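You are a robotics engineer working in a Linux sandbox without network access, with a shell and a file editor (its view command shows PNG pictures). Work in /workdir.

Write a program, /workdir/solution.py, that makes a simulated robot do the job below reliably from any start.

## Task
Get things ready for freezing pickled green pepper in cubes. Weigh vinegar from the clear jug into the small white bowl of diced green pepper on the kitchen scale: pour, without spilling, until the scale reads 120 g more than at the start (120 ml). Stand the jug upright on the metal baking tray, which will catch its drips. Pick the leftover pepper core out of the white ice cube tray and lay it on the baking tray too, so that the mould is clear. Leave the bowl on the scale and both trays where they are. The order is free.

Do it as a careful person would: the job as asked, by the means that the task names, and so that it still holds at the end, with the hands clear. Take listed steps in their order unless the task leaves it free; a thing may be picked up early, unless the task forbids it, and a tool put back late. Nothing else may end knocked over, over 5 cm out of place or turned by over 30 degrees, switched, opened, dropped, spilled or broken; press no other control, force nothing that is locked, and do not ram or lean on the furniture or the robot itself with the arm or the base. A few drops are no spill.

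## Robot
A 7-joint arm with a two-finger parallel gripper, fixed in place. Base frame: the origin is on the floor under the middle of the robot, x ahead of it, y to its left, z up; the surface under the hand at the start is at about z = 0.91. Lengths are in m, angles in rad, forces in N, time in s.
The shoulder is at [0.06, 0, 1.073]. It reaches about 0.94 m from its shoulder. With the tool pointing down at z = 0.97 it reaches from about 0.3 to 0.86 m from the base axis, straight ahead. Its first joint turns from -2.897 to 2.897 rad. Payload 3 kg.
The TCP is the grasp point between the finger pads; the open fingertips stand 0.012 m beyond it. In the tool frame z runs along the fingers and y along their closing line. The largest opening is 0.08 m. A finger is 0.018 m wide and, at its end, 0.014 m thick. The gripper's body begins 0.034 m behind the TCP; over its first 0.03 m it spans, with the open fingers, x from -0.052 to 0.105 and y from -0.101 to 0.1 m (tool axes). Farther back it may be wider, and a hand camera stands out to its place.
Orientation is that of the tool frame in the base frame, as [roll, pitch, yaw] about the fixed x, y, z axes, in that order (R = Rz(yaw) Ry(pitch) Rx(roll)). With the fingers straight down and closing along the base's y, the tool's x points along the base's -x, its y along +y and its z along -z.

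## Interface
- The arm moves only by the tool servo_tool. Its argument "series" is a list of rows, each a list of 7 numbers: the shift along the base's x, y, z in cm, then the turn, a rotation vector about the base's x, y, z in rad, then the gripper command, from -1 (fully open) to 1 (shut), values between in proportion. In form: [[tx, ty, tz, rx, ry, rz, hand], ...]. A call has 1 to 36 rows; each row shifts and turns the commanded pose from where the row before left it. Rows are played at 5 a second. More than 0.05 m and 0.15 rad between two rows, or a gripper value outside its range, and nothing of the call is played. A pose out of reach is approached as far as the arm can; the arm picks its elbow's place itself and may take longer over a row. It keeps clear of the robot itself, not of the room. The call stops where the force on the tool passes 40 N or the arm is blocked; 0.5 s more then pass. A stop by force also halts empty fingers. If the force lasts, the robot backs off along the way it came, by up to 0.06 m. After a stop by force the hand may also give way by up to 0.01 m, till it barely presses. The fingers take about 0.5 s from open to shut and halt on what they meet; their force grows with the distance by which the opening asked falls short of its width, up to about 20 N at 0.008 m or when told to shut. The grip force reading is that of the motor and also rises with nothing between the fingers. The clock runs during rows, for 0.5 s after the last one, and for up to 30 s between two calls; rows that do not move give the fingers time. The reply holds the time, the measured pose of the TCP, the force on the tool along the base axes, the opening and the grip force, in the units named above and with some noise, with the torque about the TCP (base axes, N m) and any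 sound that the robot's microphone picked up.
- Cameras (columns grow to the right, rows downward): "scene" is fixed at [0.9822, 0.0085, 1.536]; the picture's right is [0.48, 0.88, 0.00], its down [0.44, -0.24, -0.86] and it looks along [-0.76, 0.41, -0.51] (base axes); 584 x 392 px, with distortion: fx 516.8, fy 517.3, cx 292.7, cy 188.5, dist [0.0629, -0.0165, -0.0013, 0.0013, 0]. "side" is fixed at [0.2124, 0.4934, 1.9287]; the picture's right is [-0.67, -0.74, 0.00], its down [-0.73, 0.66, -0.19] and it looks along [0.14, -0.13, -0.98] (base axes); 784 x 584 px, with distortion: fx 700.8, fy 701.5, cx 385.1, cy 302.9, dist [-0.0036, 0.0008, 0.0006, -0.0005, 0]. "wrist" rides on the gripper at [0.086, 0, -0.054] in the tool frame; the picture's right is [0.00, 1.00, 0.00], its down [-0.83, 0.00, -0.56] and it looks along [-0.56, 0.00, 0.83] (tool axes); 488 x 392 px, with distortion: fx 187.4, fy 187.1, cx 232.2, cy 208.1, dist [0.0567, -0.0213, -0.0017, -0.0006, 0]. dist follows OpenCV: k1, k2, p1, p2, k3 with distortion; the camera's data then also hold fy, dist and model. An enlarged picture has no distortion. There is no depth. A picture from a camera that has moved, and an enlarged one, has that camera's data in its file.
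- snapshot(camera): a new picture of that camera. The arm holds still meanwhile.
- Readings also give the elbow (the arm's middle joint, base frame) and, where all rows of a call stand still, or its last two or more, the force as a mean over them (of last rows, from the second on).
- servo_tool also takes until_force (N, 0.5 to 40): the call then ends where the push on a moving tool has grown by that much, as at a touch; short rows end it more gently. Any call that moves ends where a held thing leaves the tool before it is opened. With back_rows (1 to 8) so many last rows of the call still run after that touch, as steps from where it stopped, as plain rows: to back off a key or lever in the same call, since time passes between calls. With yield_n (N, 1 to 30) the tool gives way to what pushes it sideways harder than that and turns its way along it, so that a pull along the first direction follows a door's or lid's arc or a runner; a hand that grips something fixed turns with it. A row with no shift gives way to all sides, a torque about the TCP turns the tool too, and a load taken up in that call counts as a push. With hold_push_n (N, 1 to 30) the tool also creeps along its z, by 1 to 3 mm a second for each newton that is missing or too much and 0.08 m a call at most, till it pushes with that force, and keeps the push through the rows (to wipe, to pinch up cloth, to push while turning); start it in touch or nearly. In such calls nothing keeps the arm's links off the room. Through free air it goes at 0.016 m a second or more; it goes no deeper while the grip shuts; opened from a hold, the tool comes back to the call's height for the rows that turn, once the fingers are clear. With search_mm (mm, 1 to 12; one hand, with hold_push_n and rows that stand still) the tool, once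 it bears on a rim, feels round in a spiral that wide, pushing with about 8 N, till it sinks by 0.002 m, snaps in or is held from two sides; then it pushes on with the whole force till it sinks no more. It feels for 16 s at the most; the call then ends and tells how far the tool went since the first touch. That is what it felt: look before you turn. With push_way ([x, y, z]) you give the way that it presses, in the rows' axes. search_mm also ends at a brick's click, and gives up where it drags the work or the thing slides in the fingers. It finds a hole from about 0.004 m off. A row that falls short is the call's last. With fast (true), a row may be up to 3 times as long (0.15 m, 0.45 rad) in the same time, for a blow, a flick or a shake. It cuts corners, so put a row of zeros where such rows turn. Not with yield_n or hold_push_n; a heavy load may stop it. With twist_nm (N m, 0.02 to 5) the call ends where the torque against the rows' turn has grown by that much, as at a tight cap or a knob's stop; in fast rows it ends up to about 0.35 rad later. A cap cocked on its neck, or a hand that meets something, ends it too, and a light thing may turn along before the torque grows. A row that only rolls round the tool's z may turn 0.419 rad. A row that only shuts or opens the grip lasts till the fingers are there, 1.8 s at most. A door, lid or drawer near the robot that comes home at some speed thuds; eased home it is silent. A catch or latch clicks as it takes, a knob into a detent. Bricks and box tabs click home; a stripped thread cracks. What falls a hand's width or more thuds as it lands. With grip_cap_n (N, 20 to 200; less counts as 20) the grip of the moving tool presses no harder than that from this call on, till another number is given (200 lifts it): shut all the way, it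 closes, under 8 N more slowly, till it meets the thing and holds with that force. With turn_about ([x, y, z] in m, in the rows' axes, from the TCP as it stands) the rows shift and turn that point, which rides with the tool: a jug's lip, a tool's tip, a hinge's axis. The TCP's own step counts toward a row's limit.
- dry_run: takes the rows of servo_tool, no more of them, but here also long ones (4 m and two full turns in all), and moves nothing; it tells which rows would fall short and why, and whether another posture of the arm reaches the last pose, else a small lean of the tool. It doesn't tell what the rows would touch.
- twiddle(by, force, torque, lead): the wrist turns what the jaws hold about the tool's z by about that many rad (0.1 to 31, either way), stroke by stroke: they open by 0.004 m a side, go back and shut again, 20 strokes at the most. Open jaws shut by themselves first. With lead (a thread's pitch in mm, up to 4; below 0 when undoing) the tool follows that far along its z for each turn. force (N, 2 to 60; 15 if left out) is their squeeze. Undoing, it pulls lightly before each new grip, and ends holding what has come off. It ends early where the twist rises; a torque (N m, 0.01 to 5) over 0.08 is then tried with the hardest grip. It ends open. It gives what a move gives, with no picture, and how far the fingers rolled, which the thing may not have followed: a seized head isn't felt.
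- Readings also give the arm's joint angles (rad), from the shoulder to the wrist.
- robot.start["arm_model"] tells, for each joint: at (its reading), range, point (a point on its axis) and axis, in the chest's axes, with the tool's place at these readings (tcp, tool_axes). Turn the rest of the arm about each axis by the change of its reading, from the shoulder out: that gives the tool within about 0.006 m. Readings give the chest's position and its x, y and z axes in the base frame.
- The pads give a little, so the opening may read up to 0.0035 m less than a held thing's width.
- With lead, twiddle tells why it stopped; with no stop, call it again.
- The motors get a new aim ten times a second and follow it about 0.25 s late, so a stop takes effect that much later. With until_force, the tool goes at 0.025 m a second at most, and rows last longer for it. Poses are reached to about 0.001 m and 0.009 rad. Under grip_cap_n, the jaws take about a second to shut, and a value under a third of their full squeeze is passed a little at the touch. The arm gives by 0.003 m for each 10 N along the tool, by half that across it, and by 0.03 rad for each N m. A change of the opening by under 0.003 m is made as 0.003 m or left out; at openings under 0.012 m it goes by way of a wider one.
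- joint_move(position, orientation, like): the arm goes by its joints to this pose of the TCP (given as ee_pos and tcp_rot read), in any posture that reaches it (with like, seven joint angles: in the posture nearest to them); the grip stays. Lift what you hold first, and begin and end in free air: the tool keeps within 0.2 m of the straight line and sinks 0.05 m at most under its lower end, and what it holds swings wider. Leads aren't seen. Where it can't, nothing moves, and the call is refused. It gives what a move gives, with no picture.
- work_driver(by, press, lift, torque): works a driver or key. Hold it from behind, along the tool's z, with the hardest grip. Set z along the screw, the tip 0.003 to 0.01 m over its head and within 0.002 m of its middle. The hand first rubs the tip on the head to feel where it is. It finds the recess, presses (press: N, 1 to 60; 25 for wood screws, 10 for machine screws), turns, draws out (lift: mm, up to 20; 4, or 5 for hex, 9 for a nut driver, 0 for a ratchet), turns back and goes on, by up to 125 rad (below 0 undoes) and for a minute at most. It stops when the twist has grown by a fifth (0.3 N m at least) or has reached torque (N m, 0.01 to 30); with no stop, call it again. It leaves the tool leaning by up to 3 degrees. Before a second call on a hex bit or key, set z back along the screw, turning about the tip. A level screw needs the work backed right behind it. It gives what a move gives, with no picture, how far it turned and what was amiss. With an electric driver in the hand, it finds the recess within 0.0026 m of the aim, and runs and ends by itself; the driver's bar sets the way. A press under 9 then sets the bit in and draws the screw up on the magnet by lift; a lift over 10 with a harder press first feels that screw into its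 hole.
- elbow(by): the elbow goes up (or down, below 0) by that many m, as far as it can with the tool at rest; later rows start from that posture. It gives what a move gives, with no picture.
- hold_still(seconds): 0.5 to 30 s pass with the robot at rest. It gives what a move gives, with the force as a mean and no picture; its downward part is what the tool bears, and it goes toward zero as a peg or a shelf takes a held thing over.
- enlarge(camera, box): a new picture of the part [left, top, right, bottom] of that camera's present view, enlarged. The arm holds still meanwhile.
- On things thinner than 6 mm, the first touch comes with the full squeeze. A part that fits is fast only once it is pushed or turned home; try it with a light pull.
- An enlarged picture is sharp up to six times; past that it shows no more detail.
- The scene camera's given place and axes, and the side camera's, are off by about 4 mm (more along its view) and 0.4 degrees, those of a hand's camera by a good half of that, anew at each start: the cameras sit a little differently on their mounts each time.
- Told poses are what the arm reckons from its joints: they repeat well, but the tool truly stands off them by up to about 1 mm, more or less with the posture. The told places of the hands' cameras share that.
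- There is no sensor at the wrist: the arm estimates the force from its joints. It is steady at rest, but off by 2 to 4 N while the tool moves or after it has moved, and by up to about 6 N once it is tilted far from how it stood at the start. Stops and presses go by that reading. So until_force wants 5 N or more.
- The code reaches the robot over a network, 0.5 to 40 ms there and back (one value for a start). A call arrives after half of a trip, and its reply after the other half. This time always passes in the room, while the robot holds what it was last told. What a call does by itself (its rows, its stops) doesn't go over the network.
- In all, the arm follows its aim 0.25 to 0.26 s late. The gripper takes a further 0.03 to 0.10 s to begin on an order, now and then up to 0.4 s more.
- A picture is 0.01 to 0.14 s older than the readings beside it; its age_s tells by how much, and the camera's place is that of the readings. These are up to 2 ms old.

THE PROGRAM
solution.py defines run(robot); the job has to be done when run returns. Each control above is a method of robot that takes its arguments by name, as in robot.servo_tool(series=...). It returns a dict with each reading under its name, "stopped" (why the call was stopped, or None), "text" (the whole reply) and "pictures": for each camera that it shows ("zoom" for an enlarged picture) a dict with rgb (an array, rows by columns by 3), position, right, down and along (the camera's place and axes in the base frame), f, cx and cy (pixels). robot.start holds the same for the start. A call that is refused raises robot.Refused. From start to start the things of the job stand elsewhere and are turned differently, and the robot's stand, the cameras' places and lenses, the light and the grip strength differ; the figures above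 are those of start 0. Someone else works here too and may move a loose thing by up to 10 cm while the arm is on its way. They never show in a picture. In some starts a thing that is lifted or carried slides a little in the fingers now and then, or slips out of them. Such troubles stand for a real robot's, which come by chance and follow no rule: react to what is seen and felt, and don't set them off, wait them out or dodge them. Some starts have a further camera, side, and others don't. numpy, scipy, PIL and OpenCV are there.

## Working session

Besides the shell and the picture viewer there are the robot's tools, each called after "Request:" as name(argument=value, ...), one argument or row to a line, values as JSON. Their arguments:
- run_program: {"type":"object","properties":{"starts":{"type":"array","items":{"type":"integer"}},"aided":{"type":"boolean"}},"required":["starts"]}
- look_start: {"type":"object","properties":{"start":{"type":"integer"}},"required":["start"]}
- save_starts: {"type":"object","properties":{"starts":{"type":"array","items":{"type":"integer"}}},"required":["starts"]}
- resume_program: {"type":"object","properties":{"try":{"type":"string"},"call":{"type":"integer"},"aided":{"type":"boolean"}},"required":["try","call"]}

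Start 0 reads:
clock: 0.0
ee_pos: [0.4343, 0.063, 1.291]
tcp_rot: [3.141, 0.0, 3.141]
force: [0.0, 0.0, 0.0]
moment: [0.0, 0.0, 0.0]
width: 0.0802
gripper_force: 0.0
joint angles: [0.04, -0.524, 0.089, 2.019, 0.045, 1.642, 0.12]
elbow: [-0.027, 0.004, 1.388]
chest position: [-0.0001, 0.0001, 1.0731]
chest axes: [[1.0, 0.0, 0.0], [0.0, 1.0, 0.0], [0.0, 0.0, 1.0]]
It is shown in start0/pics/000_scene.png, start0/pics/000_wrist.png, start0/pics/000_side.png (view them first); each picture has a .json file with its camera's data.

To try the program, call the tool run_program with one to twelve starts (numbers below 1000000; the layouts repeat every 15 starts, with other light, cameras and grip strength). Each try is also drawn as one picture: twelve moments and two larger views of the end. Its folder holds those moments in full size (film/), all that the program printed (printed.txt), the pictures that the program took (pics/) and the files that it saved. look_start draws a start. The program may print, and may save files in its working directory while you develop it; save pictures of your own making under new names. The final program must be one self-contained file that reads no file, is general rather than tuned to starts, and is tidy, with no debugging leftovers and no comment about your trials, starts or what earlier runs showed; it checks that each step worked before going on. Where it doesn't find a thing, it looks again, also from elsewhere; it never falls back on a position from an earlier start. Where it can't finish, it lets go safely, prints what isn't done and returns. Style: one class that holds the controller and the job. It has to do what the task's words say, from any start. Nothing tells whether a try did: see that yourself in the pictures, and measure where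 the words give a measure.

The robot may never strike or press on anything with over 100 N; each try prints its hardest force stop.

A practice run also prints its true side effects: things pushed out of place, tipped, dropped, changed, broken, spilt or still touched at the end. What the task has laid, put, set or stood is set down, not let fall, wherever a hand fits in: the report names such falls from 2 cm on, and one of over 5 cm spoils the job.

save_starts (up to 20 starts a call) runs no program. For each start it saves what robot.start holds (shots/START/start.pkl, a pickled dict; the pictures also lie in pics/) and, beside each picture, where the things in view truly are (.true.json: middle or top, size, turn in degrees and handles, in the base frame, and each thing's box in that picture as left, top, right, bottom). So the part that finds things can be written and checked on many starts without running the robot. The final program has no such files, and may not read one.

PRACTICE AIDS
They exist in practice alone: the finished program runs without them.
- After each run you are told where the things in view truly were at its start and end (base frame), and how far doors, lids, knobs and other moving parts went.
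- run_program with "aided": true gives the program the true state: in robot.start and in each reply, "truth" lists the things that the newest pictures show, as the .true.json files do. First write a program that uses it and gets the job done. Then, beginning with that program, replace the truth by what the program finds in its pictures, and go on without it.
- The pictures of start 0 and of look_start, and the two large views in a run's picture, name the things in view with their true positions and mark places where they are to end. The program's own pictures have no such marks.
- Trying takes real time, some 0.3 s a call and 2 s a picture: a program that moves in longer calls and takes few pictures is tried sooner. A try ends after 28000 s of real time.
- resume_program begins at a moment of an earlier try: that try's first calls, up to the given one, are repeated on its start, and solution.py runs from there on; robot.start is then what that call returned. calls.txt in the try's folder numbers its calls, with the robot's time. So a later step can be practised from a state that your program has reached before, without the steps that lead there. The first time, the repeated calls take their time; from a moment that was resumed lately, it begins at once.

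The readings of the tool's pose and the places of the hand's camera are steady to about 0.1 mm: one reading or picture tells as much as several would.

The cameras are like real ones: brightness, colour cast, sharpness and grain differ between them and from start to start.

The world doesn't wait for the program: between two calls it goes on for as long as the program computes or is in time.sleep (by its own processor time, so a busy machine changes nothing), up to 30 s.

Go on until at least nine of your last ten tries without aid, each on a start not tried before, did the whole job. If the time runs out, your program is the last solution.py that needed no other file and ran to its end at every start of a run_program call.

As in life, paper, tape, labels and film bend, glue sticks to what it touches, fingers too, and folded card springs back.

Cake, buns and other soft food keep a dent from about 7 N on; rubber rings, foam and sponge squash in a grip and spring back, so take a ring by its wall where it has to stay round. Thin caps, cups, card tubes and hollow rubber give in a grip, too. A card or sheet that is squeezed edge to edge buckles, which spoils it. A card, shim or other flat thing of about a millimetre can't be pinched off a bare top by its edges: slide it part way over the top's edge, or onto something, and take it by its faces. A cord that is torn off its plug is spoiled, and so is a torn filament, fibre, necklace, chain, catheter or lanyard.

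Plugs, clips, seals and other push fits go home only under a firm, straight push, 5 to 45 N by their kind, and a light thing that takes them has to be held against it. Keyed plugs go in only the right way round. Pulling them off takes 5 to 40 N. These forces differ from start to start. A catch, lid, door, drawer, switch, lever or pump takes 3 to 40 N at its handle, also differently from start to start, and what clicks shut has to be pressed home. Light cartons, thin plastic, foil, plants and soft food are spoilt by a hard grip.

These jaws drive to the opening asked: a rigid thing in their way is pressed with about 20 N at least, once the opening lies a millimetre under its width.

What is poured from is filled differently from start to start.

```bash
cd /workdir; ls -laR . | head -50; for f in start0/pics/*.json; do echo $f; cat $f; echo; done; nproc; free -g; python3 -c "import numpy, scipy, cv2, PIL, sys; print(sys.version, numpy.__version__, scipy.__version__, cv2.__version__, PIL.__version__)"
```

```text
.:
total 16
drwxr-xr-x  4 agent agent 4096 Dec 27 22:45 .
drwxr-xr-x 22 root  root  4096 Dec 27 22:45 ..
drwxr-xr-x  2 agent agent 4096 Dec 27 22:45 pics
drwxr-xr-x  3 agent agent 4096 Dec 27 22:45 start0

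./pics:
total 8
drwxr-xr-x 2 agent agent 4096 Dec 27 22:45 .
drwxr-xr-x 4 agent agent 4096 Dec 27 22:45 ..

./start0:
total 12
drwxr-xr-x 3 agent agent 4096 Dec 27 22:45 .
drwxr-xr-x 4 agent agent 4096 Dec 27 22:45 ..
drwxr-xr-x 2 agent agent 4096 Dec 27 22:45 pics

./start0/pics:
total 1196
drwxr-xr-x 2 agent agent   4096 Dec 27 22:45 .
drwxr-xr-x 3 agent agent   4096 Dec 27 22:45 ..
-rw-r--r-- 1 agent agent    274 Jan  1  1970 000_scene.json
-rw-r--r-- 1 agent agent 344902 Jan  1  1970 000_scene.png
-rw-r--r-- 1 agent agent    278 Jan  1  1970 000_side.json
-rw-r--r-- 1 agent agent 577798 Jan  1  1970 000_side.png
-rw-r--r-- 1 agent agent    275 Jan  1  1970 000_wrist.json
-rw-r--r-- 1 agent agent 273745 Jan  1  1970 000_wrist.png
start0/pics/000_scene.json
{"position": [0.9822, 0.0085, 1.536], "right": [0.4798, 0.8774, 0.0], "down": [0.4431, -0.2423, -0.8631], "along": [-0.7573, 0.4141, -0.505], "f": 516.8, "cx": 292.7, "cy": 188.5, "fy": 517.3, "dist": [0.0629, -0.0165, -0.0013, 0.0013, 0], "model": "radial", "age_s": 0.099}
start0/pics/000_side.json
{"position": [0.2124, 0.4934, 1.9287], "right": [-0.6694, -0.7429, 0.0], "down": [-0.7294, 0.6572, -0.1902], "along": [0.1413, -0.1273, -0.9817], "f": 700.8, "cx": 385.1, "cy": 302.9, "fy": 701.5, "dist": [-0.0036, 0.0008, 0.0006, -0.0005, 0], "model": "radial", "age_s": 0.087}
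start0/pics/000_wrist.json
{"position": [0.3504, 0.0632, 1.3442], "right": [-0.0003, 1.0, 0.0001], "down": [0.8259, 0.0001, 0.5638], "along": [0.5638, 0.0003, -0.8259], "f": 187.4, "cx": 232.2, "cy": 208.1, "fy": 187.1, "dist": [0.0567, -0.0213, -0.0017, -0.0006, 0], "model": "radial", "age_s": 0.076}
2
               total        used        free      shared  buff/cache   available
Mem:               3           0           3           0           0           3
Swap:              0           0           0
3.13.15 (main, Aug  5 2026, 12:25:43) [GCC 15.3.0] 2.3.5 1.16.1 4.12.0 12.3.0
```

View /workdir/start0/pics/000_scene.png

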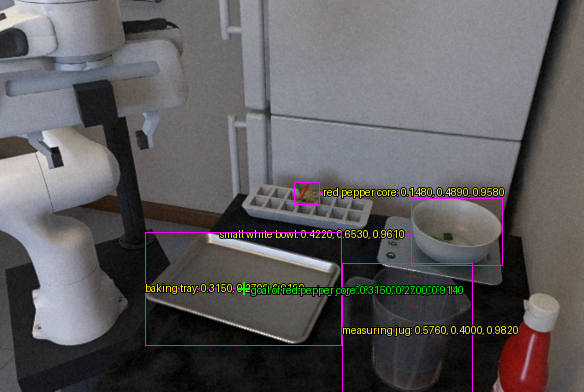

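View /workdir/start0/pics/000_wrist.png

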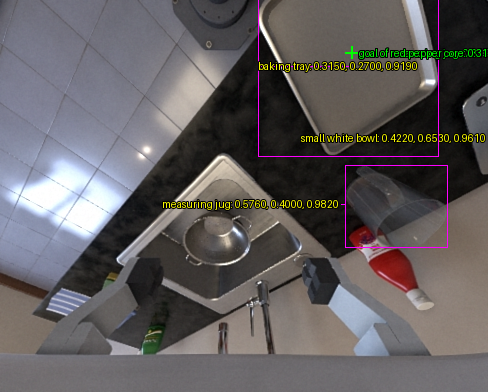

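View /workdir/start0/pics/000_side.png

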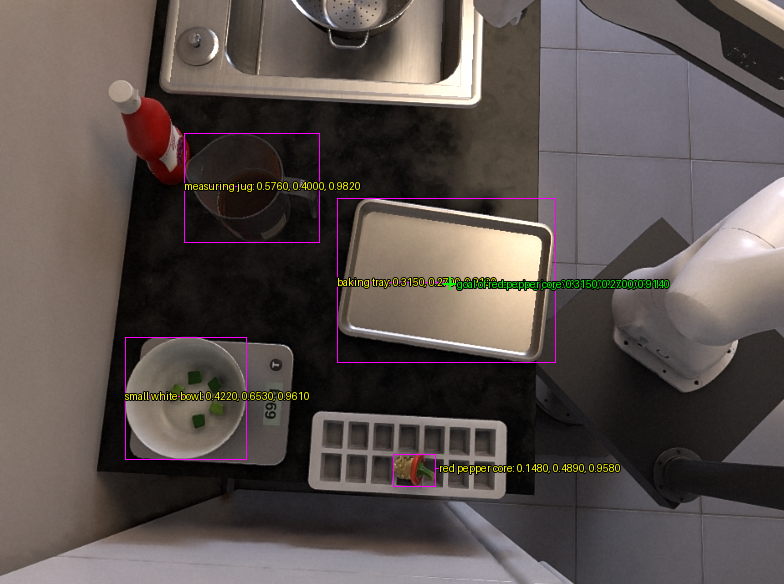

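Request:
save_starts(
  starts=[0,1,2,3,4,5,6,7,8,9,10,11,12,13,14,15,16,17,18,19],
)

```text
shots/0: start.pkl, pics/000_scene.true.json, pics/000_wrist.true.json, pics/000_side.true.json
shots/1: start.pkl, pics/000_scene.true.json, pics/000_wrist.true.json, pics/000_side.true.json
shots/2: start.pkl, pics/000_scene.true.json, pics/000_wrist.true.json, pics/000_side.true.json
shots/3: start.pkl, pics/000_scene.true.json, pics/000_wrist.true.json, pics/000_side.true.json
shots/4: start.pkl, pics/000_scene.true.json, pics/000_wrist.true.json, pics/000_side.true.json
shots/5: start.pkl, pics/000_scene.true.json, pics/000_wrist.true.json, pics/000_side.true.json
shots/6: start.pkl, pics/000_scene.true.json, pics/000_wrist.true.json, pics/000_side.true.json
shots/7: start.pkl, pics/000_scene.true.json, pics/000_wrist.true.json, pics/000_side.true.json
shots/8: start.pkl, pics/000_scene.true.json, pics/000_wrist.true.json, pics/000_side.true.json
shots/9: start.pkl, pics/000_scene.true.json, pics/000_wrist.true.json, pics/000_side.true.json
shots/10: start.pkl, pics/000_scene.true.json, pics/000_wrist.true.json, pics/000_side.true.json
shots/11: start.pkl, pics/000_scene.true.json, pics/000_wrist.true.json, pics/000_side.true.json
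shots/12: start.pkl, pics/000_scene.true.json, pics/000_wrist.true.json, pics/000_side.true.json
shots/13: start.pkl, pics/000_scene.true.json, pics/000_wrist.true.json, pics/000_side.true.json
shots/14: start.pkl, pics/000_scene.true.json, pics/000_wrist.true.json, pics/000_side.true.json
shots/15: start.pkl, pics/000_scene.true.json, pics/000_wrist.true.json, pics/000_side.true.json
shots/16: start.pkl, pics/000_scene.true.json, pics/000_wrist.true.json, pics/000_side.true.json
shots/17: start.pkl, pics/000_scene.true.json, pics/000_wrist.true.json, pics/000_side.true.json
shots/18: start.pkl, pics/000_scene.true.json, pics/000_wrist.true.json, pics/000_side.true.json
shots/19: start.pkl, pics/000_scene.true.json, pics/000_wrist.true.json, pics/000_side.true.json
```

```bash
cd /workdir; ls -R shots/0; cat shots/0/pics/*.true.json; python3 -c "
import pickle
d=pickle.load(open('shots/0/start.pkl','rb'))
for k,v in d.items():
    if k=='pictures':
        for c,p in v.items(): print(c,{a:(b if a!='rgb' else b.shape) for a,b in p.items()})
    else: print(k,repr(v))
"
```

```text
shots/0:
pics
start.pkl

shots/0/pics:
000_scene.json
000_scene.png
000_scene.true.json
000_side.json
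000_side.png
000_side.true.json
000_wrist.json
000_wrist.png
000_wrist.true.json
{"time_s": 0.0, "things": [{"name": "measuring jug", "centre": [0.576, 0.4, 0.982], "size": [0.173, 0.12, 0.145], "yaw": -140.0, "tilt": 0, "foot_top_z": [0.91, 1.055], "handles": [[0.514, 0.349, 0.99]], "box": [342, 263, 472, 393]}, {"name": "small white bowl", "centre": [0.422, 0.653, 0.961], "size": [0.16, 0.16, 0.066], "yaw": 135.0, "tilt": 0, "foot_top_z": [0.928, 0.994], "box": [411, 198, 502, 265]}, {"name": "tray", "top": [0.315, 0.27, 0.914], "size": [0.265, 0.175], "yaw": 39.0}, {"name": "red pepper core", "centre": [0.148, 0.489, 0.958], "size": [0.059, 0.042, 0.035], "yaw": -140.0, "tilt": 21, "foot_top_z": [0.931, 0.985], "box": [294, 182, 319, 204]}, {"name": "baking tray", "centre": [0.315, 0.27, 0.919], "size": [0.3, 0.21, 0.018], "yaw": 39.0, "tilt": 0, "foot_top_z": [0.91, 0.928], "box": [145, 232, 341, 345]}]}{"time_s": 0.0, "things": [{"name": "measuring jug", "centre": [0.576, 0.4, 0.982], "size": [0.173, 0.12, 0.145], "yaw": -140.0, "tilt": 0, "foot_top_z": [0.91, 1.055], "handles": [[0.514, 0.349, 0.99]], "box": [184, 133, 319, 242]}, {"name": "small white bowl", "centre": [0.422, 0.653, 0.961], "size": [0.16, 0.16, 0.066], "yaw": 135.0, "tilt": 0, "foot_top_z": [0.928, 0.994], "box": [125, 337, 246, 459]}, {"name": "tray", "top": [0.315, 0.27, 0.914], "size": [0.265, 0.175], "yaw": 39.0}, {"name": "red pepper core", "centre": [0.148, 0.489, 0.958], "size": [0.059, 0.042, 0.035], "yaw": -140.0, "tilt": 21, "foot_top_z": [0.931, 0.985], "box": [393, 454, 435, 486]}, {"name": "baking tray", "centre": [0.315, 0.27, 0.919], "size": [0.3, 0.21, 0.018], "yaw": 39.0, "tilt": 0, "foot_top_z": [0.91, 0.928], "box": [337, 198, 555, 362]}]}{"time_s": 0.0, "things": [{"name": "measuring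 jug", "centre": [0.576, 0.4, 0.982], "size": [0.173, 0.12, 0.145], "yaw": -140.0, "tilt": 0, "foot_top_z": [0.91, 1.055], "handles": [[0.514, 0.349, 0.99]], "box": [345, 165, 447, 247]}, {"name": "small white bowl", "centre": [0.422, 0.653, 0.961], "size": [0.16, 0.16, 0.066], "yaw": 135.0, "tilt": 0, "foot_top_z": [0.928, 0.994], "box": [490, 100, 520, 171]}, {"name": "tray", "top": [0.315, 0.27, 0.914], "size": [0.265, 0.175], "yaw": 39.0}, {"name": "red pepper core", "centre": [0.148, 0.489, 0.958], "size": [0.059, 0.042, 0.035], "yaw": -140.0, "tilt": 21, "foot_top_z": [0.931, 0.985]}, {"name": "baking tray", "centre": [0.315, 0.27, 0.919], "size": [0.3, 0.21, 0.018], "yaw": 39.0, "tilt": 0, "foot_top_z": [0.91, 0.928], "box": [258, -29, 438, 156]}]}stopped None
text 'clock: 0.0\nee_pos: [0.4343, 0.063, 1.291]\ntcp_rot: [3.141, 0.0, 3.141]\nforce: [0.0, 0.0, 0.0]\nmoment: [0.0, 0.0, 0.0]\nwidth: 0.0802\ngripper_force: 0.0\njoint angles: [0.04, -0.524, 0.089, 2.019, 0.045, 1.642, 0.12]\nelbow: [-0.027, 0.004, 1.388]\nchest position: [-0.0001, 0.0001, 1.0731]\nchest axes: [[1.0, 0.0, 0.0], [0.0, 1.0, 0.0], [0.0, 0.0, 1.0]]'
clock 0.0
ee_pos [0.4343, 0.063, 1.291]
tcp_rot [3.141, 0.0, 3.141]
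force [0.0, 0.0, 0.0]
moment [0.0, 0.0, 0.0]
width 0.0802
gripper_force 0.0
joint angles [0.04, -0.524, 0.089, 2.019, 0.045, 1.642, 0.12]
elbow [-0.027, 0.004, 1.388]
chest position [-0.0001, 0.0001, 1.0731]
chest axes [[1.0, 0.0, 0.0], [0.0, 1.0, 0.0], [0.0, 0.0, 1.0]]
scene {'position': array([0.9822, 0.0085, 1.536 ]), 'right': array([0.4798, 0.8774, 0.    ]), 'down': array([ 0.4431, -0.2423, -0.8631]), 'along': array([-0.7573,  0.4141, -0.505 ]), 'f': 516.8, 'cx': 292.7, 'cy': 188.5, 'fy': 517.3, 'dist': array([ 0.0629, -0.0165, -0.0013,  0.0013,  0.    ]), 'model': 'radial', 'age_s': 0.099, 'rgb': (392, 584, 3)}
wrist {'position': array([0.3504, 0.0632, 1.3442]), 'right': array([-3.e-04,  1.e+00,  1.e-04]), 'down': array([8.259e-01, 1.000e-04, 5.638e-01]), 'along': array([ 5.638e-01,  3.000e-04, -8.259e-01]), 'f': 187.4, 'cx': 232.2, 'cy': 208.1, 'fy': 187.1, 'dist': array([ 0.0567, -0.0213, -0.0017, -0.0006,  0.    ]), 'model': 'radial', 'age_s': 0.076, 'rgb': (392, 488, 3)}
side {'position': array([0.2124, 0.4934, 1.9287]), 'right': array([-0.6694, -0.7429,  0.    ]), 'down': array([-0.7294,  0.6572, -0.1902]), 'along': array([ 0.1413, -0.1273, -0.9817]), 'f': 700.8, 'cx': 385.1, 'cy': 302.9, 'fy': 701.5, 'dist': array([-0.0036,  0.0008,  0.0006, -0.0005,  0.    ]), 'model': 'radial', 'age_s': 0.087, 'rgb': (584, 784, 3)}
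arm_model {'at': [0.03944, -0.52395, 0.08901, 2.02004, 0.04468, 1.64323, 0.11973], 'range': [[-2.86234, 2.86234], [-1.72788, 1.72788], [-2.86234, 2.86234], [0.10472, 3.03687], [-2.86234, 2.86234], [-0.57596, 3.12414], [-3.64774, 2.07694]], 'point': [[0.06, 0.0, 0.0], [0.06, 0.0, 0.0], [-0.098, -0.0062, 0.2736], [-0.0272, 0.0039, 0.3147], [0.3467, 0.0526, 0.4249], [0.3467, 0.0526, 0.4249], [0.4341, 0.0631, 0.318]], 'axis': [[0.0, 0.0, 1.0], [-0.0393, 0.9992, 0.0], [-0.4999, -0.0197, 0.8659], [-0.116, 0.9923, -0.0444], [0.9902, 0.1191, 0.0729], [-0.1194, 0.9928, 0.0002], [0.0005, 0.0002, -1.0]], 'slides': [False, False, False, False, False, False, False], 'tcp': [0.4342, 0.0631, 0.218], 'tool_axes': [[-1.0, 0.0, -0.0005], [0.0, 1.0, 0.0002], [0.0005, 0.0002, -1.0]]}
```

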